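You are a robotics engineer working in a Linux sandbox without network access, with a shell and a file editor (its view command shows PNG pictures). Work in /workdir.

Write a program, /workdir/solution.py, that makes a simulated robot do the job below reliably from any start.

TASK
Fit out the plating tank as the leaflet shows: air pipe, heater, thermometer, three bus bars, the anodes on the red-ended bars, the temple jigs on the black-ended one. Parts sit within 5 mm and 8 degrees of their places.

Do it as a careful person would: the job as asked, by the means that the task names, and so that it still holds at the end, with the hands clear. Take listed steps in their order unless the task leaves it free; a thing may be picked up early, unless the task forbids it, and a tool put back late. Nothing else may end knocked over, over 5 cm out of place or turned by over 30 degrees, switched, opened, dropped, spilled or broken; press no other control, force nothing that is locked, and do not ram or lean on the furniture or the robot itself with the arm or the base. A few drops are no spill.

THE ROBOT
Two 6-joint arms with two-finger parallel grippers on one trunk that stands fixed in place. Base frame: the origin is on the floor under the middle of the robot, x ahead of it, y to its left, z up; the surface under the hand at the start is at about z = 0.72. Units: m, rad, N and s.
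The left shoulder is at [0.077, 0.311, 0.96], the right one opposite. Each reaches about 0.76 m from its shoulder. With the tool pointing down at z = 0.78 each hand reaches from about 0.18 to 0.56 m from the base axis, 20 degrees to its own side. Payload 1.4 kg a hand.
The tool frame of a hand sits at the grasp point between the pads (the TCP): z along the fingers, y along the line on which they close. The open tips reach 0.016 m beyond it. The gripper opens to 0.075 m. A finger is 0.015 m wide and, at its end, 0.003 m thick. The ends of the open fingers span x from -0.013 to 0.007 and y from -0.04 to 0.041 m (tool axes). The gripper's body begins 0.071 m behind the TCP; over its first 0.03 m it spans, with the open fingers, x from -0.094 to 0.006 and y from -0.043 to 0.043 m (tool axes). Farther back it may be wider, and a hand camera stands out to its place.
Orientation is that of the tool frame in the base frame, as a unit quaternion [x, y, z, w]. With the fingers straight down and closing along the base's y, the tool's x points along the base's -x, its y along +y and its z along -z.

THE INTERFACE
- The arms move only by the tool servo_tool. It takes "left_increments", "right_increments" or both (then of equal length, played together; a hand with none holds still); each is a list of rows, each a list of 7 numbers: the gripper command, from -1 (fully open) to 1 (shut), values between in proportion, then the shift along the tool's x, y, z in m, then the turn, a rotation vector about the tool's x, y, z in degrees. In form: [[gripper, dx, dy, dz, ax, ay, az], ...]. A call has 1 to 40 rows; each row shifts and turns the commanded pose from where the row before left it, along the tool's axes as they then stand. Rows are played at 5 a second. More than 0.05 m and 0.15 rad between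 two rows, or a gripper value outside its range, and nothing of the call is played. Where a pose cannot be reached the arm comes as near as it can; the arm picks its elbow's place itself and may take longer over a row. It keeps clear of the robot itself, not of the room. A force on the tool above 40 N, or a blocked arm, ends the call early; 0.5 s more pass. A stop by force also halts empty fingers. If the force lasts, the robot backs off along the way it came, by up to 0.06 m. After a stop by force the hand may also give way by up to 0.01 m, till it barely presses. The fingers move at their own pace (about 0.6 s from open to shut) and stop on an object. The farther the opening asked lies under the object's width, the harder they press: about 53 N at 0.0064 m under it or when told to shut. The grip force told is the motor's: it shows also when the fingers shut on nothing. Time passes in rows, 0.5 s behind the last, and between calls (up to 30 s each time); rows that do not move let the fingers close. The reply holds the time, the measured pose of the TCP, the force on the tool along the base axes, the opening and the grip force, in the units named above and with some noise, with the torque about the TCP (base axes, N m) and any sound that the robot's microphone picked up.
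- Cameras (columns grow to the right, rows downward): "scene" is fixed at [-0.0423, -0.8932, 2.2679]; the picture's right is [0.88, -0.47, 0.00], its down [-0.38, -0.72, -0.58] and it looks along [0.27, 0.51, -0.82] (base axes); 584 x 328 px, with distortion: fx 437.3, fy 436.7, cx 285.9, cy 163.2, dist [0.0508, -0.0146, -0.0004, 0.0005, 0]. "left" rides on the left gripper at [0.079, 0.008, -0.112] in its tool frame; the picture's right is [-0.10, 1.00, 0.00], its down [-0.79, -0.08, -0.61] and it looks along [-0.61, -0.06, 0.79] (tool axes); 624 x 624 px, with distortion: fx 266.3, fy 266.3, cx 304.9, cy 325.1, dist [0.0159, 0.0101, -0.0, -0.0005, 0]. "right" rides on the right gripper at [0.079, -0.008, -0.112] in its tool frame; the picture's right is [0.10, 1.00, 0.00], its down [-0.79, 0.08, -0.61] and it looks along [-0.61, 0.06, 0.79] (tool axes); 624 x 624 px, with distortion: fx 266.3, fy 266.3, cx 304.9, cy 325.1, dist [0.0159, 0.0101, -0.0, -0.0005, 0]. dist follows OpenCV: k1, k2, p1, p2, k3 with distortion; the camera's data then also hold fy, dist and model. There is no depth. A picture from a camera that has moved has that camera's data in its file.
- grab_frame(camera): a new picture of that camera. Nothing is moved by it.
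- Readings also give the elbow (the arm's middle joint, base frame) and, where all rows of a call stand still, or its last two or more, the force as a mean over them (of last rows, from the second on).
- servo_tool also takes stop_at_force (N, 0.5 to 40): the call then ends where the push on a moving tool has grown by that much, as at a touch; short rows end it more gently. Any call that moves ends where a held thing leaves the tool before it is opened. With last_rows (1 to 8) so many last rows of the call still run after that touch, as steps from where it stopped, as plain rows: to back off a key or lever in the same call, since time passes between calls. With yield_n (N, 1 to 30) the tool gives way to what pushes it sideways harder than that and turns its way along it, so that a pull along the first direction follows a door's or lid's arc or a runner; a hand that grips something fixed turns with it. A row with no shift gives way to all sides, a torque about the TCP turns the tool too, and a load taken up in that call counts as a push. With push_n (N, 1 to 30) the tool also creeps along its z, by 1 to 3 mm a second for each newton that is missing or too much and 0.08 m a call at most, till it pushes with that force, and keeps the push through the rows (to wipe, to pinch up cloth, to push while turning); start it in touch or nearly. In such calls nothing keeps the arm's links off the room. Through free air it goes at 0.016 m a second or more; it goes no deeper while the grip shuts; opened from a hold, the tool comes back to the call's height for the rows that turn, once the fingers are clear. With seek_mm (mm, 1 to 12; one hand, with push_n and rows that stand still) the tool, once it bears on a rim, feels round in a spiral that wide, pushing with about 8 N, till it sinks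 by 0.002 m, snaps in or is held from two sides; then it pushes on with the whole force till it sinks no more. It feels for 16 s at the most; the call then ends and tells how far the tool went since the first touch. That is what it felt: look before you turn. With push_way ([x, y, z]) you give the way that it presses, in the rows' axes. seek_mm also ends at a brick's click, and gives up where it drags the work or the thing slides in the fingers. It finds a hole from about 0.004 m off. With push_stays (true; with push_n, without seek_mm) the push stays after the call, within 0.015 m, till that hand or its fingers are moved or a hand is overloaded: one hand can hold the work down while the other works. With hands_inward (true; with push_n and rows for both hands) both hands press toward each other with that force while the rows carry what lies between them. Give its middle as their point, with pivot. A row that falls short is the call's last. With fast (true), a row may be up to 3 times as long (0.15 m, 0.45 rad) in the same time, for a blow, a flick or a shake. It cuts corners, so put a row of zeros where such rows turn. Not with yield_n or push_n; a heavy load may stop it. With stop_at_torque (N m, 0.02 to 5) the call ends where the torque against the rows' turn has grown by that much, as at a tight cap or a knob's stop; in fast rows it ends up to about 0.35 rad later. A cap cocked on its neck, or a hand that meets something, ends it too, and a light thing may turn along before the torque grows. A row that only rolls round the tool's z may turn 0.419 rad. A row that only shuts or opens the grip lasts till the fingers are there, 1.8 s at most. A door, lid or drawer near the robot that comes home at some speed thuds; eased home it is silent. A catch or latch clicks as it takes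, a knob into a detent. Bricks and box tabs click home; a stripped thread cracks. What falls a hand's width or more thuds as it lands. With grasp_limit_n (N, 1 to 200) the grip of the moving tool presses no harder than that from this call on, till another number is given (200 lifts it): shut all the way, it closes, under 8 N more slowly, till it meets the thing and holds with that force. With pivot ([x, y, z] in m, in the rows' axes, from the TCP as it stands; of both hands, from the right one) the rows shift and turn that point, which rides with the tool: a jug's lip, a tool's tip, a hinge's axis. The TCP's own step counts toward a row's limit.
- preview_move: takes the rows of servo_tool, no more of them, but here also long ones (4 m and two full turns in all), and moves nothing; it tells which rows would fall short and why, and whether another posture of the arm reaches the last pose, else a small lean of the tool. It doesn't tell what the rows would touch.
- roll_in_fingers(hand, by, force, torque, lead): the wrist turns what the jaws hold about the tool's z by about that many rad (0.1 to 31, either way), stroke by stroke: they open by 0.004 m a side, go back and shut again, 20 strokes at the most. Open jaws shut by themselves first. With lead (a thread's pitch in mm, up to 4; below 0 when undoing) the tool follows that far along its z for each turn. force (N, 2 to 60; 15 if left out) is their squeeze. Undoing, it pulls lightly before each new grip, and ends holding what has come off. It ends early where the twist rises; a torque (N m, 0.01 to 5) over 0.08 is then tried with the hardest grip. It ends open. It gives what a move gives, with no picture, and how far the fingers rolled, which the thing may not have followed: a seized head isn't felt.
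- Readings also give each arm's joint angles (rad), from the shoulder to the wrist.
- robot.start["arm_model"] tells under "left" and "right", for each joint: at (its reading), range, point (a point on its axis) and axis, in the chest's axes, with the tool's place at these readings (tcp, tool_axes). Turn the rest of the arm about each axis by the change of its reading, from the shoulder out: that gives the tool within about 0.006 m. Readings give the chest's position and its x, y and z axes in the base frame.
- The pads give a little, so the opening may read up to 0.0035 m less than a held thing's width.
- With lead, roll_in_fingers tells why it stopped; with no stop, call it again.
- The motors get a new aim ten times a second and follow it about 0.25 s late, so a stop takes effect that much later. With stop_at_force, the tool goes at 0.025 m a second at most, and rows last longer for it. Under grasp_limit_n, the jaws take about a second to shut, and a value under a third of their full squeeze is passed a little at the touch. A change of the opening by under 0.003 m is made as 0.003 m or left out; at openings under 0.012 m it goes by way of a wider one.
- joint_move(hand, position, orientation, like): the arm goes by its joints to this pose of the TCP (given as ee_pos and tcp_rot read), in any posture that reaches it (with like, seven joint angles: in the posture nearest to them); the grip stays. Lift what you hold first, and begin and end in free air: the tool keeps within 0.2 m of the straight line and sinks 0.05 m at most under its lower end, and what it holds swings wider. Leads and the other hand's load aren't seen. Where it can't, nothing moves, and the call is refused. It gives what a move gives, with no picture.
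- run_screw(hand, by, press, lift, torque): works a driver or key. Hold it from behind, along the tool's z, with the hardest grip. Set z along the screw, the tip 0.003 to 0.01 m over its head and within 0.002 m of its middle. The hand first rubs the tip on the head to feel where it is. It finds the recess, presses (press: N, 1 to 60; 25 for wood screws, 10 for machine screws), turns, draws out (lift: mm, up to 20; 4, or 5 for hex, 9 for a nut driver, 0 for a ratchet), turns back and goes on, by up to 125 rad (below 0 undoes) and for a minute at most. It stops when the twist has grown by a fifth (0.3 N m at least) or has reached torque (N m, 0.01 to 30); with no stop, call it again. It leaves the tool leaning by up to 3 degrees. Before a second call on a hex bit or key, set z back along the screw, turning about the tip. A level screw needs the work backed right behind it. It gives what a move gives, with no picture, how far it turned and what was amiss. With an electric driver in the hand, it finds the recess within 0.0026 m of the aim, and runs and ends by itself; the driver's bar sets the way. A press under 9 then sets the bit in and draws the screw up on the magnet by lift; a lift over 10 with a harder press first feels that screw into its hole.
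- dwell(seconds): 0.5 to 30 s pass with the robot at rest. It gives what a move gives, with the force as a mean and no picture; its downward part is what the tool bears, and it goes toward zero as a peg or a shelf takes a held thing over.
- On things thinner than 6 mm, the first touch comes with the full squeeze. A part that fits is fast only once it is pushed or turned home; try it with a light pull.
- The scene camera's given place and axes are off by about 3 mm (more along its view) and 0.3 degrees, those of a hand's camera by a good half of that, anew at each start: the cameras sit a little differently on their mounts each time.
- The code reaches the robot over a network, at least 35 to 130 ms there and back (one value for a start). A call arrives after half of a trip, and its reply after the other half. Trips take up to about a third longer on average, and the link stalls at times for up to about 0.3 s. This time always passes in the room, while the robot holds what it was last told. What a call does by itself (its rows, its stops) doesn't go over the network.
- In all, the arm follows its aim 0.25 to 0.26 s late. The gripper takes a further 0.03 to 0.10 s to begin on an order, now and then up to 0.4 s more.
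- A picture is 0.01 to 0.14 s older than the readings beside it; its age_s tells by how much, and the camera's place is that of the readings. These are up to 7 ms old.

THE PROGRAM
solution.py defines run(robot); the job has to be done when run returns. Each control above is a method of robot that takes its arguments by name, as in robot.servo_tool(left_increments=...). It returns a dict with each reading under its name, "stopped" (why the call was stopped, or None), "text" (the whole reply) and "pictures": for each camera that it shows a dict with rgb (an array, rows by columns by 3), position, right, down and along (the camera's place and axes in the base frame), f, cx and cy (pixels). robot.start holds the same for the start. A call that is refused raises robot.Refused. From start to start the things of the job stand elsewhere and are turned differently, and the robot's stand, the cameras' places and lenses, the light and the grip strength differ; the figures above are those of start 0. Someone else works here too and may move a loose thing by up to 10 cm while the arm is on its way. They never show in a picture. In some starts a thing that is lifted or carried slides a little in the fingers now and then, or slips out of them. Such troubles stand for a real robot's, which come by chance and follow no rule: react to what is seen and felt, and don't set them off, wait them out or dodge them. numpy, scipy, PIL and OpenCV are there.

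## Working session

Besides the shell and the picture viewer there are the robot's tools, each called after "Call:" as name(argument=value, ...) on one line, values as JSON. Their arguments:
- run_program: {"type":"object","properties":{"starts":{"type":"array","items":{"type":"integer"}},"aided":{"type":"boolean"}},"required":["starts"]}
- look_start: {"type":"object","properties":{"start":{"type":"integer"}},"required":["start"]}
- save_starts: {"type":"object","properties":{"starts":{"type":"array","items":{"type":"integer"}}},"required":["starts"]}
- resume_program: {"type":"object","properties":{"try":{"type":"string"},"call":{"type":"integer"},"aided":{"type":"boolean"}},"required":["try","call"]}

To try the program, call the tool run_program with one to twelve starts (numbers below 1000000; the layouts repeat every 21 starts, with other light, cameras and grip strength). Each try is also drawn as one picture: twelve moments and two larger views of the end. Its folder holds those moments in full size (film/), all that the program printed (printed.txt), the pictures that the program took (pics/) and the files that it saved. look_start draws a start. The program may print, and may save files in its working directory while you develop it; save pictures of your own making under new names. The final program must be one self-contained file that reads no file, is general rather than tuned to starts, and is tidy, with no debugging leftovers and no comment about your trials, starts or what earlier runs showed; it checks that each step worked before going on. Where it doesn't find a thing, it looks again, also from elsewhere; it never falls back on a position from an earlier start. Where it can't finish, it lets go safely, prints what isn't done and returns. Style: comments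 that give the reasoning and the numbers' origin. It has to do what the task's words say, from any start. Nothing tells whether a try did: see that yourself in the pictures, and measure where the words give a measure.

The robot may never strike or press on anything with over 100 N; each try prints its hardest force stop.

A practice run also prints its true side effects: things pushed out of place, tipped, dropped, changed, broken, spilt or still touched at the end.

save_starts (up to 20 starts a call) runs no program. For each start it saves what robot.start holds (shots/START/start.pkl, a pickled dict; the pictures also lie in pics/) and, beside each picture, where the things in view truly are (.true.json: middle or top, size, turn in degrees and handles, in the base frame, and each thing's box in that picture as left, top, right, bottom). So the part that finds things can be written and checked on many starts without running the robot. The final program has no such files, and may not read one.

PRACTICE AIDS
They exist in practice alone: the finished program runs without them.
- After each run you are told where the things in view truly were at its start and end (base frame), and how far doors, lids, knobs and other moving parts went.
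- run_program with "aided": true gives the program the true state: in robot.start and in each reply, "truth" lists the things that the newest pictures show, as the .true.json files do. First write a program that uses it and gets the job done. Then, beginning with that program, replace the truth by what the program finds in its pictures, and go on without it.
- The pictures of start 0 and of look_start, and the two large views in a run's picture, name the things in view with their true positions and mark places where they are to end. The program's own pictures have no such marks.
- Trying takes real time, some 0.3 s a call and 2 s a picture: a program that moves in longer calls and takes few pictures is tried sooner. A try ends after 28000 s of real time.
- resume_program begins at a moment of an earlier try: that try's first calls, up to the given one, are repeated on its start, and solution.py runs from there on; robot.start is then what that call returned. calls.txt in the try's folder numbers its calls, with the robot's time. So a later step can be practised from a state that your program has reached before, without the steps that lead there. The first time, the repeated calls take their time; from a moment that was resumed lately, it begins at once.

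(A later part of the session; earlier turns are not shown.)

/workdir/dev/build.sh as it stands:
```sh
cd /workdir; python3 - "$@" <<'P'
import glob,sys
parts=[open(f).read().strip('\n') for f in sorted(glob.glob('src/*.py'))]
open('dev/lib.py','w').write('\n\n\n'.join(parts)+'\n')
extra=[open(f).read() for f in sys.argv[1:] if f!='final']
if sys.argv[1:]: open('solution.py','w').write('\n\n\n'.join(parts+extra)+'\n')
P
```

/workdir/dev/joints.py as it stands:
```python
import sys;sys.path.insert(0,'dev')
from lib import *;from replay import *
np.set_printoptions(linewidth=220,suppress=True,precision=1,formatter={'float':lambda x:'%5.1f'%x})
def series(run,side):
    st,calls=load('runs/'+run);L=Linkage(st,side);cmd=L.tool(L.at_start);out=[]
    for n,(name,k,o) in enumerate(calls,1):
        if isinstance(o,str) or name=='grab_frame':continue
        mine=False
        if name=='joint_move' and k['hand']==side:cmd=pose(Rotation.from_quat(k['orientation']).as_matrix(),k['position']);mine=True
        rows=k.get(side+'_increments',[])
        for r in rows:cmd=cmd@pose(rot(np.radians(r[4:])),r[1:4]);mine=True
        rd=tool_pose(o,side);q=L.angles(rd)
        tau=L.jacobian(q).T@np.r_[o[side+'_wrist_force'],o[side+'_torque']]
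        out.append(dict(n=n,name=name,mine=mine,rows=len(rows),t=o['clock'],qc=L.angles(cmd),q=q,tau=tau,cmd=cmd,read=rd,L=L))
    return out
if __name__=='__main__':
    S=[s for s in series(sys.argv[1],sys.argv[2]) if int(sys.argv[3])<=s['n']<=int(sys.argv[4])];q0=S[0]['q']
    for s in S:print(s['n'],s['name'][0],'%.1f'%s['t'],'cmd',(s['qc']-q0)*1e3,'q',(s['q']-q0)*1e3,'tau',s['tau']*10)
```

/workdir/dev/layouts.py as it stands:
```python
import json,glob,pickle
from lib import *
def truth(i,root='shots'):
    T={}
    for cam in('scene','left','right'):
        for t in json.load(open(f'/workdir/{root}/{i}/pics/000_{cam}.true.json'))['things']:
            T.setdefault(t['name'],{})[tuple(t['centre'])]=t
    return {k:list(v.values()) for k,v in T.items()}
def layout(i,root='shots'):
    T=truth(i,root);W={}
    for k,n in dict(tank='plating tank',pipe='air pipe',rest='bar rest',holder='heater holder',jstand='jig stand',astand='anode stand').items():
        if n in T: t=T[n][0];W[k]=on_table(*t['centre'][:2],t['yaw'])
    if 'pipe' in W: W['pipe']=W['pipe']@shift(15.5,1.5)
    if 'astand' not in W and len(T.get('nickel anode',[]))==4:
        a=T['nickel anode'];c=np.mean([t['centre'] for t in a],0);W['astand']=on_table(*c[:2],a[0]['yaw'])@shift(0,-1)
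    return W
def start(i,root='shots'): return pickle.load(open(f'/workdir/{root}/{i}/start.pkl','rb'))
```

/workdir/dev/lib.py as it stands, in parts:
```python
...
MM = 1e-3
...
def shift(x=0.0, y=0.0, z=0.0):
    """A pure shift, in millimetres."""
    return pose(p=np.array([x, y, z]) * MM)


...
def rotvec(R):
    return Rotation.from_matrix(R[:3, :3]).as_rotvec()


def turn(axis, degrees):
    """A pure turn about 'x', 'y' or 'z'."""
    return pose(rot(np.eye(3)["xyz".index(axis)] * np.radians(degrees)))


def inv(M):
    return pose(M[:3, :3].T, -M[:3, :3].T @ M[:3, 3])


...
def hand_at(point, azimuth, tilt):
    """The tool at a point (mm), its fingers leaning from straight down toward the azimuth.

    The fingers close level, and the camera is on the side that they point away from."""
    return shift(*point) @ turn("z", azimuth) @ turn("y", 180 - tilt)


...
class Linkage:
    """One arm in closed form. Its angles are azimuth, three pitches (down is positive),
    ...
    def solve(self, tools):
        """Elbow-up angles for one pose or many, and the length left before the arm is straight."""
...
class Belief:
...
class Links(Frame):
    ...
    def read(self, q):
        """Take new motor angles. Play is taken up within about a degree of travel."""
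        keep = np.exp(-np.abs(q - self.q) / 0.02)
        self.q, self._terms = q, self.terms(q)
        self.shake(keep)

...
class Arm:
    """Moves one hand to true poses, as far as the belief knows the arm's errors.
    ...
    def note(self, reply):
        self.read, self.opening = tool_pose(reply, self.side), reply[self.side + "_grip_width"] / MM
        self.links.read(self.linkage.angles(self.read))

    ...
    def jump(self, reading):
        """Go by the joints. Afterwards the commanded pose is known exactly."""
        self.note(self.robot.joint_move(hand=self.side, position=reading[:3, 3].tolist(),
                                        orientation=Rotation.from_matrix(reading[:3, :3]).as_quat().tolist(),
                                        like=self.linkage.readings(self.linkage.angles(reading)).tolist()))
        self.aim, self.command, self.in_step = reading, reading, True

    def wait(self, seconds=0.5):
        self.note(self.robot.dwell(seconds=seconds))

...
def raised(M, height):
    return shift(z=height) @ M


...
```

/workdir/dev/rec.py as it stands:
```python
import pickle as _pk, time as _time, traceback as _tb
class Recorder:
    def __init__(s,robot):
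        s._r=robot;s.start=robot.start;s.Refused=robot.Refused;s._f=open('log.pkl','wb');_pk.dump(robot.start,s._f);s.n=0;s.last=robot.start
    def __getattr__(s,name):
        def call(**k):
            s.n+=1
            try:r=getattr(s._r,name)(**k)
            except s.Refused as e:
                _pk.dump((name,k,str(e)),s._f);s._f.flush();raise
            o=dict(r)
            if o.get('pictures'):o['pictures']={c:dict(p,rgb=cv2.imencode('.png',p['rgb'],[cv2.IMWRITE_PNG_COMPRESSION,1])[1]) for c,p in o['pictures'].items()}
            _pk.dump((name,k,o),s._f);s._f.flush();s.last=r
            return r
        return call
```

Call:
run_program(starts=[5])

```text
start 5: the program crashed; ended at 2 s after 2 calls; force stops 0; side effects: none; picture: runs/012_start5/film.png
truly, at the start (base frame, m): plating tank middle [0.551, -0.099, 0.779], turned -95.0 degrees; air pipe middle [0.375, -0.407, 0.797], turned -93.0 degrees; rod heater middle [0.406, 0.205, 0.799], turned -120.0 degrees; stem thermometer middle [0.381, 0.161, 0.795], turned -120.0 degrees; red-ended bus bar middle [0.36, -0.088, 0.74], turned -91.0 degrees; black-ended bus bar middle [0.33, -0.088, 0.74], turned -91.0 degrees; red-ended bus bar middle [0.39, -0.088, 0.74], turned -91.0 degrees; nickel anode middle [0.55, 0.236, 0.805], turned -118.0 degrees; nickel anode middle [0.516, 0.171, 0.805], turned -118.0 degrees; nickel anode middle [0.613, 0.204, 0.805], turned -118.0 degrees; nickel anode middle [0.578, 0.138, 0.805], turned -118.0 degrees; temple jig middle [0.504, -0.365, 0.805], turned -86.0 degrees; temple jig middle [0.574, -0.36, 0.805], turned -86.0 degrees; bar rest middle [0.36, -0.088, 0.729], turned -91.0 degrees; heater holder middle [0.393, 0.183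, 0.772], turned -120.0 degrees; jig stand middle [0.539, -0.363, 0.78], turned -86.0 degrees
truly, at the end (base frame, m): plating tank middle [0.551, -0.099, 0.779], turned -95.0 degrees; air pipe middle [0.375, -0.407, 0.797], turned -93.0 degrees; rod heater middle [0.406, 0.205, 0.799], turned -120.0 degrees; stem thermometer middle [0.381, 0.161, 0.795], turned -120.0 degrees; red-ended bus bar middle [0.36, -0.088, 0.74], turned -91.0 degrees; black-ended bus bar middle [0.33, -0.088, 0.74], turned -91.0 degrees; red-ended bus bar middle [0.39, -0.088, 0.74], turned -91.0 degrees; nickel anode middle [0.55, 0.236, 0.805], turned -118.0 degrees; nickel anode middle [0.516, 0.171, 0.805], turned -118.0 degrees; nickel anode middle [0.613, 0.204, 0.805], turned -118.0 degrees; nickel anode middle [0.578, 0.138, 0.805], turned -118.0 degrees; temple jig middle [0.504, -0.365, 0.805], turned -86.0 degrees; temple jig middle [0.574, -0.36, 0.805], turned -86.0 degrees; heater holder middle [0.393, 0.183, 0.772], turned -120.0 degrees; anode stand middle [0.564, 0.187, 0.78], turned -118.0 degrees; bar rest middle [0.36, -0.088, 0.729], turned -91.0 degrees
Traceback (most recent call last):
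  File "solution.py", line 1412, in run
    L.jump(hand_at((480,200,960),-10,40));R.jump(hand_at((600,-110,940),90,35))
                                          ~~~~~~^^^^^^^^^^^^^^^^^^^^^^^^^^^^^^^
  File "solution.py", line 865, in jump
    self.note(self.robot.joint_move(hand=self.side, position=reading[:3, 3].tolist(),
              ~~~~~~~~~~~~~~~~~~~~~^^^^^^^^^^^^^^^^^^^^^^^^^^^^^^^^^^^^^^^^^^^^^^^^^^
  File "solution.py", line 1398, in call
    try:r=getattr(s._r,name)(**k)
          ~~~~~~~~~~~~~~~~~~^^^^^
Refused: it found no way there; nothing moved
```

```bash
cd /workdir && sed -i 's/hand_at((480,200,960),-10,40));R.jump(hand_at((600,-110,940),90,35)/hand_at((500,300,960),0,40));R.jump(hand_at((570,-130,920),90,30)/' dev/x_id.py && bash dev/build.sh dev/rec.py dev/x_id.py && python3 -c "
import sys;sys.path.insert(0,'dev')
from layouts import *
L=Linkage(start(5),'right')
for M in hand_at((600,-110,940),90,35),hand_at((570,-130,920),90,30):print(L.solve(M))"
```

```text
(array([ 0.23756327, -0.38869727,  0.        ,  1.79617787,  0.59133176,
       -1.28338757]), np.float64(-0.04942021189745238))
(array([ 0.24045953, -0.38270471,  0.        ,  1.81686242,  0.50706577,
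       -1.29488109]), np.float64(-0.017274079010562104))
```

Call:
run_program(starts=[5], aided=true)

```text
start 5: the program crashed; ended at 1 s after 2 calls; force stops 0; side effects: none; picture: runs/013_start5/film.png
truly, at the start (base frame, m): plating tank middle [0.551, -0.099, 0.779], turned -95.0 degrees; air pipe middle [0.375, -0.407, 0.797], turned -93.0 degrees; rod heater middle [0.406, 0.205, 0.799], turned -120.0 degrees; stem thermometer middle [0.381, 0.161, 0.795], turned -120.0 degrees; red-ended bus bar middle [0.36, -0.088, 0.74], turned -91.0 degrees; black-ended bus bar middle [0.33, -0.088, 0.74], turned -91.0 degrees; red-ended bus bar middle [0.39, -0.088, 0.74], turned -91.0 degrees; nickel anode middle [0.55, 0.236, 0.805], turned -118.0 degrees; nickel anode middle [0.516, 0.171, 0.805], turned -118.0 degrees; nickel anode middle [0.613, 0.204, 0.805], turned -118.0 degrees; nickel anode middle [0.578, 0.138, 0.805], turned -118.0 degrees; temple jig middle [0.504, -0.365, 0.805], turned -86.0 degrees; temple jig middle [0.574, -0.36, 0.805], turned -86.0 degrees; bar rest middle [0.36, -0.088, 0.729], turned -91.0 degrees; heater holder middle [0.393, 0.183, 0.772], turned -120.0 degrees; jig stand middle [0.539, -0.363, 0.78], turned -86.0 degrees
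truly, at the end (base frame, m): plating tank middle [0.551, -0.099, 0.779], turned -95.0 degrees; air pipe middle [0.375, -0.407, 0.797], turned -93.0 degrees; rod heater middle [0.406, 0.205, 0.799], turned -120.0 degrees; stem thermometer middle [0.381, 0.161, 0.795], turned -120.0 degrees; red-ended bus bar middle [0.36, -0.088, 0.74], turned -91.0 degrees; black-ended bus bar middle [0.33, -0.088, 0.74], turned -91.0 degrees; red-ended bus bar middle [0.39, -0.088, 0.74], turned -91.0 degrees; nickel anode middle [0.55, 0.236, 0.805], turned -118.0 degrees; nickel anode middle [0.516, 0.171, 0.805], turned -118.0 degrees; nickel anode middle [0.578, 0.138, 0.805], turned -118.0 degrees; temple jig middle [0.504, -0.365, 0.805], turned -86.0 degrees; temple jig middle [0.574, -0.36, 0.805], turned -86.0 degrees; heater holder middle [0.393, 0.183, 0.772], turned -120.0 degrees; anode stand middle [0.564, 0.187, 0.78], turned -118.0 degrees; bar rest middle [0.36, -0.088, 0.729], turned -91.0 degrees; jig stand middle [0.539, -0.363, 0.78], turned -86.0 degrees
Traceback (most recent call last):
  File "solution.py", line 1412, in run
    L.jump(hand_at((500,300,960),0,40));R.jump(hand_at((570,-130,920),90,30))
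                                        ~~~~~~^^^^^^^^^^^^^^^^^^^^^^^^^^^^^^^
  File "solution.py", line 865, in jump
    self.note(self.robot.joint_move(hand=self.side, position=reading[:3, 3].tolist(),
              ~~~~~~~~~~~~~~~~~~~~~^^^^^^^^^^^^^^^^^^^^^^^^^^^^^^^^^^^^^^^^^^^^^^^^^^
  File "solution.py", line 1398, in call
    try:r=getattr(s._r,name)(**k)
          ~~~~~~~~~~~~~~~~~~^^^^^
Refused: it found no way there; nothing moved
```

```bash
cd /workdir && sed -i 's/hand_at((570,-130,920),90,30)/hand_at((535,-130,900),90,30)/' dev/x_id.py && bash dev/build.sh dev/rec.py dev/x_id.py && python3 -c "
import sys;sys.path.insert(0,'dev')
from layouts import *
print(Linkage(start(5),'right').solve(hand_at((535,-130,900),90,30)),Linkage(start(5),'left').solve(hand_at((500,300,960),0,40)))"
```

```text
(array([ 0.25743359, -0.65925735,  0.59013046,  1.49397527,  0.50467534,
       -1.27566999]), np.float64(0.022298328795864075)) (array([ 2.58317826e-04, -1.37527355e+00,  1.56163794e+00,  6.86300245e-01,
       -1.66043497e-04,  1.97882937e-04]), np.float64(0.14945456666263096))
```

Call:
run_program(starts=[5], aided=true)

```text
start 5: the program ran to its end; ended at 121 s after 131 calls; force stops 0; side effects: none; picture: runs/014_start5/film.png
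truly, at the start (base frame, m): plating tank middle [0.551, -0.099, 0.779], turned -95.0 degrees; air pipe middle [0.375, -0.407, 0.797], turned -93.0 degrees; rod heater middle [0.406, 0.205, 0.799], turned -120.0 degrees; stem thermometer middle [0.381, 0.161, 0.795], turned -120.0 degrees; red-ended bus bar middle [0.36, -0.088, 0.74], turned -91.0 degrees; black-ended bus bar middle [0.33, -0.088, 0.74], turned -91.0 degrees; red-ended bus bar middle [0.39, -0.088, 0.74], turned -91.0 degrees; nickel anode middle [0.55, 0.236, 0.805], turned -118.0 degrees; nickel anode middle [0.516, 0.171, 0.805], turned -118.0 degrees; nickel anode middle [0.613, 0.204, 0.805], turned -118.0 degrees; nickel anode middle [0.578, 0.138, 0.805], turned -118.0 degrees; temple jig middle [0.504, -0.365, 0.805], turned -86.0 degrees; temple jig middle [0.574, -0.36, 0.805], turned -86.0 degrees; bar rest middle [0.36, -0.088, 0.729], turned -91.0 degrees; heater holder middle [0.393, 0.183, 0.772], turned -120.0 degrees; jig stand middle [0.539, -0.363, 0.78], turned -86.0 degrees
truly, at the end (base frame, m): plating tank middle [0.551, -0.099, 0.779], turned -95.0 degrees; air pipe middle [0.375, -0.407, 0.797], turned -93.0 degrees; rod heater middle [0.406, 0.205, 0.799], turned -120.0 degrees; stem thermometer middle [0.381, 0.161, 0.795], turned -120.0 degrees; red-ended bus bar middle [0.36, -0.088, 0.74], turned -91.0 degrees; black-ended bus bar middle [0.33, -0.088, 0.74], turned -91.0 degrees; red-ended bus bar middle [0.39, -0.088, 0.74], turned -91.0 degrees; nickel anode middle [0.55, 0.236, 0.805], turned -118.0 degrees; nickel anode middle [0.516, 0.171, 0.805], turned -118.0 degrees; nickel anode middle [0.613, 0.204, 0.805], turned -118.0 degrees; nickel anode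 middle [0.578, 0.138, 0.805], turned -118.0 degrees; temple jig middle [0.504, -0.365, 0.805], turned -86.0 degrees; temple jig middle [0.574, -0.36, 0.805], turned -86.0 degrees; heater holder middle [0.393, 0.183, 0.772], turned -120.0 degrees; anode stand middle [0.564, 0.187, 0.78], turned -118.0 degrees; bar rest middle [0.36, -0.088, 0.729], turned -91.0 degrees
```

```bash
cd /workdir && cat > dev/t23.py <<'E'
import sys;sys.path.insert(0,'dev')
from joints import *
np.set_printoptions(formatter={'float':lambda x:'%3.0f'%x})
A=series(sys.argv[1],'left');B=series(sys.argv[1],'right')
for a,b in zip(A[2:],B[2:]):
    if not int(sys.argv[2])<=a['n']<=int(sys.argv[3]):continue
    t='%3d%s%-2d'%(a['n'],a['name'][0],a['rows'])
    for s,S in((a,A),(b,B)):
        e=(s['read'][:3,3]-s['cmd'][:3,3])/MM
        t+=' |c%s q%s e %4.1f %4.1f %4.1f'%((s['qc']-S[2]['qc'])[1:5]*1e3,(s['q']-S[2]['qc'])[1:5]*1e3,*e)
    print(t)
E
python3 dev/t23.py 014_start5 0 75
```

```text
  3d0  |c[  0   0   0   0] q[ -1   0  11  -1] e -2.5  0.1 -0.9 |c[  0   0   0   0] q[ -4   1  -5 -11] e  1.3 -1.4  1.3
  4d0  |c[  0   0   0   0] q[ -1  -0  12  -1] e -2.5  0.2 -0.8 |c[  0   0   0   0] q[ -4   1  -5 -11] e  1.3 -1.4  1.3
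  5s1  |c[  0   0  -0  -0] q[ -2   2   9  -2] e -2.4  0.2 -0.8 |c[ -0   0  -0   0] q[ -4   1  -5 -11] e  1.3 -1.4  1.3
  6s1  |c[  0   0  -0  -0] q[ -2   1   9  -2] e -2.3  0.2 -0.7 |c[ -0   0  -0   0] q[ -4   0  -5 -11] e  1.4 -1.4  1.3
  7s1  |c[  0   0  -0  -0] q[ -2   1   9  -2] e -2.3  0.2 -0.7 |c[ -0   0  -0   0] q[ -3   0  -5 -11] e  1.4 -1.3  1.3
  8s1  |c[  0   0  -0  -0] q[ -2   1   9  -2] e -2.2  0.2 -0.7 |c[ -0   0  -0   0] q[ -3   0  -5 -11] e  1.4 -1.3  1.3
  9d0  |c[  0   0  -0  -0] q[ -1   0  10  -2] e -2.1  0.2 -0.6 |c[ -0   0  -0   0] q[ -3  -1  -5 -11] e  1.5 -1.3  1.2
 10s1  |c[ -6 -33  39  -0] q[ -4 -27  24  -2] e  1.8  0.9 -1.4 |c[  6 -52  45   0] q[  2 -49  32 -11] e  3.1 -1.6  1.2
 11s1  |c[ -6 -33  39  -0] q[ -3 -29  29  -2] e  1.2  0.7 -1.7 |c[  6 -52  45   0] q[ -2 -41  35 -11] e  0.7 -1.5  0.9
 12s1  |c[ -6 -33  39  -0] q[ -3 -30  30  -2] e  1.2  0.7 -1.5 |c[  6 -52  45   0] q[ -1 -42  36 -11] e  0.8 -1.5  0.9
 13s1  |c[ -6 -33  39  -0] q[ -2 -31  31  -2] e  1.3  0.7 -1.4 |c[  6 -52  45   0] q[ -1 -43  36 -11] e  0.8 -1.4  0.9
 14s1  |c[ -6 -33  39  -0] q[ -2 -31  31  -2] e  1.3  0.7 -1.3 |c[  6 -52  45   0] q[ -1 -43  36 -11] e  0.8 -1.4  0.9
 15s1  |c[  0   0  -0  -0] q[ -1  -5  20  -1] e -3.1  0.2 -0.4 |c[ -0   0  -0   0] q[  1  -6  17 -11] e -2.5 -2.4  0.4
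 16s1  |c[  0   0  -0  -0] q[ -2  -1  12  -1] e -2.2  0.1  0.0 |c[ -0   0  -0   0] q[  2  -7  13 -10] e -1.3 -2.1  0.3
 17s1  |c[  0   0  -0  -0] q[ -2  -1  12  -1] e -2.2  0.1 -0.1 |c[ -0   0  -0   0] q[  1  -5  12 -10] e -1.4 -2.1  0.2
 18s1  |c[  0   0  -0  -0] q[ -3  -1  12   2] e -2.3  0.1 -0.1 |c[ -0   0  -0   0] q[  1  -5  12 -10] e -1.4 -2.1  0.2
 19s1  |c[  0   0  -0  -0] q[ -2  -0  11   2] e -2.3  0.1 -0.2 |c[ -0   0  -0   0] q[  1  -5  11 -10] e -1.4 -2.1  0.1
 20s12 |c[ -6 -33  39  -0] q[ -2 -31  31   0] e  1.3  1.4 -1.3 |c[  6 -52  45   0] q[  2 -45  37  -9] e  1.0 -1.2  0.2
 21s1  |c[ -6 -33  39  -0] q[ -2 -31  31   0] e  1.3  1.4 -1.2 |c[  6 -52  45   0] q[  3 -47  38  -9] e  1.1 -1.2  0.2
 22s1  |c[ -6 -33  39  -0] q[ -2 -32  32   0] e  1.3  1.4 -1.1 |c[  6 -52  45   0] q[  3 -47  38  -9] e  1.1 -1.2  0.2
 23s12 |c[  0   0  -0  -0] q[ -1  -4  14  -2] e -1.8  0.8  0.3 |c[ -0   0  -0   0] q[  2 -13  15 -11] e -0.6 -2.1  1.6
 24s1  |c[  0   0  -0  -0] q[ -1  -3  13  -2] e -1.9  0.8  0.2 |c[ -0   0  -0   0] q[  4 -16  18  -9] e -0.6 -2.1  1.5
 25s1  |c[  0   0  -0  -0] q[ -1  -3  13  -2] e -1.9  0.8  0.1 |c[ -0   0  -0   0] q[  4 -15  17  -9] e -0.6 -2.1  1.4
 26s20 |c[ -6 -33  39   0] q[ -3 -31  34   1] e  0.7  0.5 -1.6 |c[  6 -52  45  -0] q[  3 -50  38  -8] e  1.3 -0.5  1.1
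 27s1  |c[ -6 -33  39   0] q[ -3 -31  34   1] e  0.7  0.5 -1.5 |c[  6 -52  45  -0] q[  2 -50  39  -8] e  1.3 -0.7  1.2
 28s1  |c[ -6 -33  39   0] q[ -3 -31  34   1] e  0.7  0.5 -1.4 |c[  6 -52  45  -0] q[  2 -48  38  -8] e  1.2 -0.7  1.2
 29s20 |c[  0  -0   0   0] q[  1  -9  14  -1] e -0.8  0.8  1.1 |c[ -0   0  -0  -0] q[  4  -7  12  -9] e -1.3 -1.6 -0.5
 30s1  |c[  0  -0   0   0] q[  1  -9  14  -1] e -0.7  0.8  1.1 |c[ -0   0  -0  -0] q[  4  -7  11  -9] e -1.3 -1.6 -0.6
 31s1  |c[  0  -0   0   0] q[  1  -9  14  -1] e -0.7  0.8  1.0 |c[ -0   0  -0  -0] q[  4  -7  11  -9] e -1.3 -1.6 -0.6
 32s1  |c[ -1  -3   4   0] q[  1 -10  15  -2] e -0.7  1.2  0.2 |c[  0  -5   4  -0] q[  5  -8  14  -8] e -1.8 -1.6 -1.9
 33s1  |c[ -1  -6   8   0] q[  2  -9  14  -1] e -0.6  0.4 -1.0 |c[  1 -10   9  -0] q[  3 -10   9 -10] e -0.4 -0.7 -1.2
 34s1  |c[ -2 -10  12   0] q[  0  -9  13  -1] e -0.5  0.2 -1.5 |c[  2 -15  13  -0] q[  4 -16  12  -9] e  0.2 -0.8 -1.3
 35s1  |c[ -3 -13  16   0] q[  1 -12  16  -0] e -0.3 -0.1 -1.9 |c[  2 -20  18  -0] q[  4 -23  14  -8] e  1.4 -0.0 -0.2
 36s1  |c[ -3 -16  19   0] q[ -1 -15  14  -0] e  0.9 -0.2 -0.6 |c[  3 -25  22  -0] q[  2 -20  13  -8] e  1.1 -0.1 -1.0
 37s1  |c[ -4 -19  23   0] q[ -1 -17  13  -0] e  1.5 -0.2 -1.1 |c[  3 -30  27  -0] q[  6 -37  25 -10] e  1.8 -0.3  0.3
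 38s1  |c[ -5 -23  27   0] q[ -1 -21  20  -1] e  1.2  0.6 -1.2 |c[  4 -35  31  -0] q[  2 -39  27 -10] e  1.8 -0.6  1.6
 39s1  |c[ -5 -26  31   0] q[ -0 -24  25  -1] e  0.9  0.1 -1.9 |c[  5 -41  36  -0] q[  3 -46  33 -10] e  1.8 -0.4  1.8
 40s1  |c[ -5 -23  27   0] q[ -1 -23  24  -1] e  0.7  1.0 -1.0 |c[  4 -35  31  -0] q[  7 -51  38 -10] e  1.8 -1.4  2.4
 41s1  |c[ -4 -19  23   0] q[  0 -25  27  -1] e  0.7  0.1 -0.2 |c[  3 -30  27  -0] q[  5 -36  35  -8] e -0.7 -1.3  0.4
 42s1  |c[ -3 -16  19   0] q[ -1 -19  26  -2] e -0.7  1.2 -1.0 |c[  3 -25  22  -0] q[  4 -33  33  -8] e -0.8 -1.3  1.2
 43s1  |c[ -3 -13  16   0] q[ -1 -15  25  -1] e -1.4  0.2 -0.9 |c[  2 -20  18  -0] q[  7 -27  33  -9] e -2.2 -1.9 -1.1
 44s1  |c[ -2 -10  12   0] q[ -1 -14  23  -1] e -1.4  0.6 -0.3 |c[  2 -15  13  -0] q[  6 -24  29  -8] e -1.8 -2.0 -0.6
 45s1  |c[ -1  -6   8   0] q[ -1 -13  23  -1] e -1.5  0.6  0.7 |c[  1 -10   9  -0] q[  6 -24  29  -8] e -1.8 -2.0  0.4
 46s1  |c[ -1  -3   4   0] q[ -1  -6  17  -1] e -2.2  0.2 -0.4 |c[  0  -5   4  -0] q[  4 -14  18  -9] e -1.4 -1.6  0.1
 47s1  |c[  0  -0   0   0] q[  1  -5  17  -0] e -2.3  0.3 -0.5 |c[ -0   0  -0  -0] q[  3  -8  12 -10] e -1.3 -1.4  0.2
 48s1  |c[  0  -0   0   5] q[ -1   4   4   2] e -1.8 -0.8 -1.4 |c[  0   0  -0   5] q[  2  -2   7  -9] e -1.5 -1.6 -1.2
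 49s1  |c[  0  -0   0  10] q[ -0   2   4   3] e -1.5 -1.6 -1.3 |c[ -0   0  -0  10] q[  6 -10  14  -5] e -1.4 -1.7 -1.0
 50s1  |c[  0  -0   0  15] q[ -1   2   5   8] e -1.7 -1.4 -1.0 |c[ -0   0  -0  15] q[  4  -6  11   1] e -1.1 -2.3 -1.2
 51s1  |c[  0  -0   0  20] q[ -1   3   4   7] e -1.7 -1.2 -1.3 |c[ -0   0  -0  20] q[  7 -12  14   6] e -0.8 -1.9 -0.9
 52s1  |c[  0  -0   0  25] q[ -2   4   3  16] e -1.7 -1.8 -0.8 |c[ -0   0  -0  25] q[  3  -2   5  14] e -0.7 -2.1 -1.6
 53s1  |c[  0  -0   0  30] q[ -1   2   5  19] e -1.7 -1.5 -1.2 |c[  0   0  -0  30] q[  4  -8   5  14] e  0.4 -0.9 -0.6
 54s1  |c[  0  -0   0  35] q[  0   1   5  23] e -1.3 -1.4 -1.3 |c[  0  -0  -0  35] q[  5 -10   7  21] e  0.4 -1.7 -0.6
 55s1  |c[  0  -0   0  30] q[ -1   3   5  27] e -1.8 -1.3 -1.1 |c[  0  -0  -0  30] q[  3  -6   4  22] e  0.4 -1.2 -0.4
 56s1  |c[  0  -0   0  25] q[ -2   5   2  27] e -1.6 -0.1 -0.9 |c[  0  -0  -0  25] q[  5  -8   7  23] e -0.3 -0.7 -0.5
 57s1  |c[  0  -0   0  20] q[ -2   4   2  24] e -1.6  0.5 -0.8 |c[  0  -0   0  20] q[  0   4  -1  22] e -1.2  0.7 -1.2
 58s1  |c[  0  -0   0  15] q[ -2   4   2  25] e -1.6  0.7 -0.8 |c[  0  -0   0  15] q[  4  -2   3  21] e -1.2  0.9 -1.4
 59s1  |c[  0  -0   0  10] q[ -2   5   3  22] e -2.1  1.8 -1.5 |c[  0  -0   0  10] q[  4  -2   2  15] e -1.1  1.9 -1.3
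 60s1  |c[  0  -0   0   5] q[ -2   4   1  11] e -1.4  1.4 -1.0 |c[  0  -0   0   5] q[  2   2  -2  14] e -0.8  1.5 -0.9
 61s1  |c[  0  -0   0  -0] q[ -1   2   2   9] e -1.1  1.3 -0.9 |c[  0  -0   0   0] q[ -0   6  -4  13] e -0.8  1.1 -0.8
 62s1  |c[  0  -0   0  -5] q[ -0   2   2   5] e -1.0  2.2 -0.9 |c[  0  -0   0  -5] q[  0  13  -4   7] e -2.8  1.2 -3.2
 63s1  |c[  0  -0   0 -10] q[ -1   3   2   1] e -1.2  1.3 -0.9 |c[  0  -0   0 -10] q[ -2  16  -6   4] e -2.6  0.7 -2.9
 64s1  |c[  0  -0   0 -15] q[ -1   2   2  -6] e -1.1  2.0 -0.9 |c[  0  -0   0 -15] q[  5  -8   1  -2] e  0.4  2.2  0.3
 65s1  |c[  0  -0   0 -20] q[ -1   2   3 -19] e -1.1  0.8 -0.8 |c[  0  -0   0 -20] q[  0   7  -1 -14] e -1.7  0.4 -1.8
 66s1  |c[  0  -0   0 -25] q[ -1   3   2 -19] e -1.2  1.2 -0.9 |c[  0  -0   0 -25] q[  1  11   1 -15] e -3.2  0.7 -3.0
 67s1  |c[  0  -0   0 -30] q[ -2  -1   1 -19] e  0.2  1.8  1.0 |c[  0  -0   0 -30] q[ -1   6  -2 -19] e -1.4  1.7 -0.8
 68s1  |c[  0  -0   0 -35] q[ -0  -0   4 -30] e -0.8  2.1 -0.5 |c[  0  -0   0 -35] q[ -0   9  -2 -26] e -2.2  1.5 -1.8
 69s1  |c[  0  -0   0 -30] q[ -0   0   2 -31] e -0.6 -0.2 -0.3 |c[  0  -0   0 -30] q[ -1   7  -4 -26] e -1.2  1.7 -1.0
 70s1  |c[  0  -0   0 -25] q[ -1  -0   3 -29] e -0.6 -0.2 -0.0 |c[  0  -0   0 -25] q[ -1  -0  -5 -26] e  0.9  0.6  0.5
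 71s1  |c[  0  -0   0 -20] q[ -0  -1   4 -32] e -0.5 -0.6  0.2 |c[  0  -0   0 -20] q[ -0   5  -5 -25] e  0.0 -0.8 -1.3
 72s1  |c[  0  -0   0 -15] q[ -0  -1   4 -22] e -0.5 -1.8  0.2 |c[  0  -0   0 -15] q[  1   2  -1 -24] e -0.4 -0.7 -1.4
 73s1  |c[  0  -0   0 -10] q[ -1  -0   3 -24] e -0.6 -1.0 -0.0 |c[  0  -0   0 -10] q[  2  -0   1 -24] e -0.2 -1.2 -1.4
 74s1  |c[  0  -0   0  -5] q[ -1  -0   3 -17] e -0.6 -1.4 -0.0 |c[  0  -0   0  -5] q[  2  -8  -1 -14] e  1.9 -0.8  0.7
 75s1  |c[  0  -0   0  -0] q[ -0  -0   3  -5] e -0.5 -1.5 -0.1 |c[  0  -0   0  -0] q[ -1  -0  -4 -15] e  1.2 -1.2 -0.1
```

```bash
cd /workdir && cat > dev/x_id2.py <<'E'
def run(robot):
    robot=Recorder(robot);belief=Belief();a=Arm(robot,belief,'right')
    G0=hand_at((535,-130,930),90,40);a.jump(G0);a.wait()
    def call(seq,**k):
        out=[]
        for G in seq:
            D=inv(a.command)@G if G is not a.command else np.eye(4);a.command=G
            out.append([-1.0,*D[:3,3].tolist(),*np.degrees(rotvec(D)).tolist()])
        r=robot.servo_tool(right_increments=out,**k);a.note(r);return (a.read[:3,3]-a.command[:3,3])/MM
    def show(name,E):
        E=np.array(E);print(name,'mean',E.mean(0).round(1),'sd',E.std(0).round(2),'dsd',(np.diff(E,axis=0).std(0)/1.41).round(2))
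    N=12
    for name,step,extra,k in (('roll',turn('z',.1),0,{}),('roll+1',turn('z',.1),1,{}),('roll+3',turn('z',.1),3,{}),('tiny',shift(.01),0,{}),('big roll',turn('z',3),0,{}),('big roll+2',turn('z',3),2,{}),('force',turn('z',.1),0,dict(stop_at_force=35))):
        show(name,[call([G0@step if i%2==0 else G0@np.eye(4)]*(1+extra),**k) for i in range(N)])
    for name,extra,k in (('down',0,{}),('down+2',2,{}),('downF',0,dict(stop_at_force=35))):
        call([raised(G0,8)]);call([raised(G0,4)])
        E=[call([raised(G0,-2*i)]*(1+extra),**k) for i in range(N)];show(name,E);print(np.round(E,1).T)
        call([G0@np.eye(4)])
    way=(G0[:3,:3].T@[0,0,-1]).tolist()
    for i in range(3):
        call([raised(G0,8)]);call([G0@np.eye(4)]);r0=a.read
        for j in range(2):
            call([a.command]*2,push_n=4,push_way=way);print('push',((a.read[:3,3]-r0[:3,3])/MM).round(1),robot.last['text'][:0],robot.last['stopped'])
        a.jump(G0)
E
bash dev/build.sh dev/rec.py dev/x_id2.py && python3 -c "
import sys;sys.path.insert(0,'dev')
from layouts import *
print(Linkage(start(5),'right').solve(raised(hand_at((535,-130,930),90,40),8)))"
```

```text
(array([ 0.20124021, -0.69332974,  0.54280005,  1.55514959,  0.68131603,
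       -1.31053155]), np.float64(0.01888611531195622))
```

```bash
cd /workdir && ls && wc -l src/*.py && cat dev/x_id2.py && cat src/55_arm.py
```

```text
dev
m
pics
runs
shots
solution.py
src
start0
v
  218 src/10_geometry.py
  116 src/20_models.py
  227 src/30_vision.py
   72 src/40_linkage.py
  163 src/50_belief.py
  131 src/55_arm.py
  176 src/60_scene.py
  126 src/70_planner.py
  143 src/80_job.py
 1372 total
def run(robot):
    robot=Recorder(robot);belief=Belief();a=Arm(robot,belief,'right')
    G0=hand_at((535,-130,930),90,40);a.jump(G0);a.wait()
    def call(seq,**k):
        out=[]
        for G in seq:
            D=inv(a.command)@G if G is not a.command else np.eye(4);a.command=G
            out.append([-1.0,*D[:3,3].tolist(),*np.degrees(rotvec(D)).tolist()])
        r=robot.servo_tool(right_increments=out,**k);a.note(r);return (a.read[:3,3]-a.command[:3,3])/MM
    def show(name,E):
        E=np.array(E);print(name,'mean',E.mean(0).round(1),'sd',E.std(0).round(2),'dsd',(np.diff(E,axis=0).std(0)/1.41).round(2))
    N=12
    for name,step,extra,k in (('roll',turn('z',.1),0,{}),('roll+1',turn('z',.1),1,{}),('roll+3',turn('z',.1),3,{}),('tiny',shift(.01),0,{}),('big roll',turn('z',3),0,{}),('big roll+2',turn('z',3),2,{}),('force',turn('z',.1),0,dict(stop_at_force=35))):
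        show(name,[call([G0@step if i%2==0 else G0@np.eye(4)]*(1+extra),**k) for i in range(N)])
    for name,extra,k in (('down',0,{}),('down+2',2,{}),('downF',0,dict(stop_at_force=35))):
        call([raised(G0,8)]);call([raised(G0,4)])
        E=[call([raised(G0,-2*i)]*(1+extra),**k) for i in range(N)];show(name,E);print(np.round(E,1).T)
        call([G0@np.eye(4)])
    way=(G0[:3,:3].T@[0,0,-1]).tolist()
    for i in range(3):
        call([raised(G0,8)]);call([G0@np.eye(4)]);r0=a.read
        for j in range(2):
            call([a.command]*2,push_n=4,push_way=way);print('push',((a.read[:3,3]-r0[:3,3])/MM).round(1),robot.last['text'][:0],robot.last['stopped'])
        a.jump(G0)
# ------------------------------------------------------------------- the arms

class Trouble(Exception):
    """A step did not go as planned."""


def subdivide(poses, step):
    """The poses after the first, with more between them at most step mm or step / 4 degrees apart."""
    result = []
    for A, B in zip(poses, poses[1:]):
        count = int(max(distance(A, B) / MM, 4 * angle_between(A, B)) / step) + 1
        result += [between(A, B, k / count) for k in range(1, count + 1)]
    return result


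class Arm:
    """Moves one hand to true poses, as far as the belief knows the arm's errors.

    Three poses are kept in the motors' terms: where they read, where they are meant to
    read (the aim), and the command, which is the aim plus a trim against friction."""

    def __init__(self, robot, belief, side):
        self.robot, self.side = robot, side
        self.linkage = Linkage(robot.start, side)
        self.links = Links(belief, self.linkage)
        self.hand = Frame(belief, self.links, np.eye(4), slack(0.5, 0.5, 0.5, 0.2, 0.2, 0.2))
        self.read = self.aim = self.command = self.linkage.tool(self.linkage.at_start)
        self.mount = inv(self.read) @ camera_pose(robot.start["pictures"][side])
        self.camera = Frame(belief, self.hand, self.mount, slack(1.2, 1.2, 2, 0.2, 0.2, 0.2))
        self.grip, self.opening = -1.0, robot.start[side + "_grip_width"] / MM
        self.in_step = False  # whether self.command is exactly the robot's own commanded pose
        self.held = None

    def shapes(self):
        """Hand and arm as they stand now."""
        _, points, axes = self.links.chain()
        limbs = [(LIMB, pose(np.c_[way, axes[1], np.cross(way, axes[1])], a))
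                 for a, way in zip(points[1:3], unit(np.diff(points[1:4], axis=0)))]
        return hand_shapes(self.hand.pose, self.opening) + limbs

    def note(self, reply):
        self.read, self.opening = tool_pose(reply, self.side), reply[self.side + "_grip_width"] / MM
        self.links.read(self.linkage.angles(self.read))

    def picture(self):
        self.wait()
        # A picture's pose has more digits than a reading, so it serves as the reading.
        view = View(self.robot.grab_frame(camera=self.side)["pictures"][self.side])
        self.read = view.pose @ inv(self.mount)
        self.links.read(self.linkage.angles(self.read))
        return view

    def reading_for(self, tool):
        """What the motors read when the hand truly has this pose."""
        return self.linkage.tool(self.links.motors_for(tool @ inv(self.hand.value)))

    def jump(self, reading):
        """Go by the joints. Afterwards the commanded pose is known exactly."""
        self.note(self.robot.joint_move(hand=self.side, position=reading[:3, 3].tolist(),
                                        orientation=Rotation.from_matrix(reading[:3, :3]).as_quat().tolist(),
                                        like=self.linkage.readings(self.linkage.angles(reading)).tolist()))
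        self.aim, self.command, self.in_step = reading, reading, True

    def wait(self, seconds=0.5):
        self.note(self.robot.dwell(seconds=seconds))

    def play(self, commands, pace=25, **options):
        """Command these poses in turn, at pace mm a row. False if the robot stopped short."""
        way = [self.command] + subdivide([self.command] + commands, pace)
        for first in range(0, len(way) - 1, 40):
            stretch = way[first:first + 41]
            steps = [inv(A) @ B for A, B in zip(stretch, stretch[1:])]
            rows = [[self.grip, *D[:3, 3].tolist(), *np.degrees(rotvec(D)).tolist()] for D in steps]
            reply = self.robot.servo_tool(**{self.side + "_increments": rows}, **options)
            self.note(reply)
            if reply["stopped"]:
                # The robot leaves its command on the way, as far along as the tool got.
                self.command = min(stretch[:1] + subdivide(stretch, 1), key=lambda M: distance(M, self.read))
                self.aim, self.in_step = self.read, False
                return False
            self.command = stretch[-1]
        return True

    def go(self, tools, **options):
        """Straight from pose to pose, through free air."""
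        readings = [self.reading_for(tool) for tool in tools]
        self.aim = readings[-1]
        return self.play(readings, **options)

    def step_to(self, tool):
        """One short step that also takes back some of the last miss.

        Friction leaves the arm some millimetres off its command. Adding the whole miss
        to the trim makes it hunt; a good half of it converges."""
        trim = inv(self.aim) @ self.command @ between(np.eye(4), inv(self.read) @ self.aim, 0.6)
        trim = between(np.eye(4), trim, min(1, 7 * MM / max(distance(trim, np.eye(4)), MM)))
        self.aim = self.reading_for(tool)
        return self.play([self.aim @ trim], pace=8)

    def miss(self, points):
        """How far, in mm, the worst of these points of the hand is from its aim."""
        return np.linalg.norm(apply(self.aim, points) - apply(self.read, points), axis=1).max() / MM

    def settle(self, tool, points, within, tries=8):
        """Bring these points of the hand to within so many mm of where they are at that pose."""
        for _ in range(tries):
            if np.linalg.norm(apply(inv(self.hand.pose) @ tool, points) - points, axis=1).max() < within * MM:
                return True
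            if not self.step_to(tool):
                break
        return False

    def creep(self, tools, step):
        """Follow these poses in short steps. False if something holds the hand back."""
        for tool in subdivide([self.hand.pose] + tools, step):
            if not self.step_to(tool):
                return False
            if distance(self.aim, self.read) > 5 * MM:  # more than friction explains: try once more
                if not self.step_to(tool) or distance(self.aim, self.read) > 4.5 * MM:
                    return False
        return True

    def relax(self):
        """Stop pressing."""
        self.aim = self.read
        self.play([self.read])

    def open_to(self, width):
        """Set the fingers; 0 shuts them with full force."""
        self.grip = float(np.clip(1 - width / 37.5, -1, 1))
        self.play([self.command] * 2)
```

Call:
run_program(starts=[5], aided=true)

```text
start 5: the program ran to its end; ended at 137 s after 146 calls; force stops 0; side effects: none; picture: runs/015_start5/film.png
truly, at the start (base frame, m): plating tank middle [0.551, -0.099, 0.779], turned -95.0 degrees; air pipe middle [0.375, -0.407, 0.797], turned -93.0 degrees; rod heater middle [0.406, 0.205, 0.799], turned -120.0 degrees; stem thermometer middle [0.381, 0.161, 0.795], turned -120.0 degrees; red-ended bus bar middle [0.36, -0.088, 0.74], turned -91.0 degrees; black-ended bus bar middle [0.33, -0.088, 0.74], turned -91.0 degrees; red-ended bus bar middle [0.39, -0.088, 0.74], turned -91.0 degrees; nickel anode middle [0.55, 0.236, 0.805], turned -118.0 degrees; nickel anode middle [0.516, 0.171, 0.805], turned -118.0 degrees; nickel anode middle [0.613, 0.204, 0.805], turned -118.0 degrees; nickel anode middle [0.578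, 0.138, 0.805], turned -118.0 degrees; temple jig middle [0.504, -0.365, 0.805], turned -86.0 degrees; temple jig middle [0.574, -0.36, 0.805], turned -86.0 degrees; bar rest middle [0.36, -0.088, 0.729], turned -91.0 degrees; heater holder middle [0.393, 0.183, 0.772], turned -120.0 degrees; jig stand middle [0.539, -0.363, 0.78], turned -86.0 degrees
truly, at the end (base frame, m): plating tank middle [0.551, -0.099, 0.779], turned -95.0 degrees; air pipe middle [0.375, -0.407, 0.797], turned -93.0 degrees; rod heater middle [0.406, 0.205, 0.799], turned -120.0 degrees; stem thermometer middle [0.381, 0.161, 0.795], turned -120.0 degrees; red-ended bus bar middle [0.36, -0.088, 0.74], turned -91.0 degrees; black-ended bus bar middle [0.33, -0.088, 0.74], turned -91.0 degrees; red-ended bus bar middle [0.39, -0.088, 0.74], turned -91.0 degrees; nickel anode middle [0.55, 0.236, 0.805], turned -118.0 degrees; nickel anode middle [0.516, 0.171, 0.805], turned -118.0 degrees; nickel anode middle [0.613, 0.204, 0.805], turned -118.0 degrees; nickel anode middle [0.578, 0.138, 0.805], turned -118.0 degrees; temple jig middle [0.504, -0.365, 0.805], turned -86.0 degrees; temple jig middle [0.574, -0.36, 0.805], turned -86.0 degrees; plating tank leaflet middle [0.794, -0.083, 0.973], turned -91.0 degrees; bar rest middle [0.36, -0.088, 0.729], turned -91.0 degrees; jig stand middle [0.539, -0.363, 0.78], turned -86.0 degrees
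roll mean [ 1.3 -1.7  0.8] sd [0.77 0.13 0.61] dsd [0.71 0.11 0.54]
roll+1 mean [ 0.8 -1.8 -0.2] sd [0.77 0.18 0.79] dsd [0.44 0.05 0.45]
roll+3 mean [ 1.2 -1.2  0.1] sd [0.5  0.33 0.6 ] dsd [0.32 0.29 0.39]
tiny mean [ 2.2 -1.4  1.3] sd [0.07 0.05 0.05] dsd [0.03 0.02 0.02]
big roll mean [ 0.5 -1.2 -1. ] sd [2.66 0.49 2.37] dsd [3.66 0.56 3.33]
big roll+2 mean [ 0.3 -1.1 -0.9] sd [1.71 0.24 2.19] dsd [2.23 0.29 2.85]
force mean [-1.9 -1.2 -3.7] sd [0.15 0.09 0.32] dsd [0.07 0.05 0.06]
down mean [-2.2 -1.2 -2.6] sd [0.36 0.37 0.6 ] dsd [0.44 0.36 0.64]
[[-2.4 -1.9 -2.6 -2.1 -1.8 -2.7 -2.3 -2.3 -2.  -3.  -2.  -1.8]
 [-0.5 -1.3 -1.3 -1.4 -1.8 -1.6 -1.  -1.2 -1.3 -1.4 -0.6 -1.6]
 [-2.9 -2.  -3.1 -3.  -2.  -2.6 -1.9 -3.  -3.2 -3.7 -1.8 -2.1]]
down+2 mean [-1.9 -1.8 -2.2] sd [0.33 0.29 0.93] dsd [0.27 0.31 0.68]
[[-1.5 -1.7 -1.9 -2.3 -1.9 -1.5 -1.7 -1.8 -1.9 -2.5 -2.5 -1.7]
 [-1.7 -1.7 -1.6 -2.2 -2.3 -1.4 -1.3 -2.  -1.8 -1.6 -2.  -1.6]
 [ 0.1 -1.7 -1.9 -3.1 -2.6 -1.4 -2.7 -2.7 -3.  -3.3 -2.6 -1.4]]
downF mean [-2.5 -2.  -1. ] sd [0.25 0.28 1.05] dsd [0.28 0.31 0.73]
[[-2.5 -2.5 -2.2 -2.4 -2.4 -2.6 -2.6 -2.1 -2.3 -2.5 -3.1 -2.2]
 [-2.1 -2.  -1.3 -2.5 -2.2 -2.2 -2.  -2.2 -2.1 -2.  -1.9 -1.8]
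 [ 0.6 -0.2  0.5 -0.1 -0.7 -2.2 -2.3 -0.4 -1.5 -1.7 -2.6 -1.1]]
push [ 0.4 -0.1 -6.9]  None
push [  0.8   0.3 -11.5]  None
push [ 0.9  0.3 -6.2]  None
push [  0.1   0.2 -11.2]  None
push [ 1.2  0.6 -5.1]  None
push [  0.2   0.3 -12.4]  None
```

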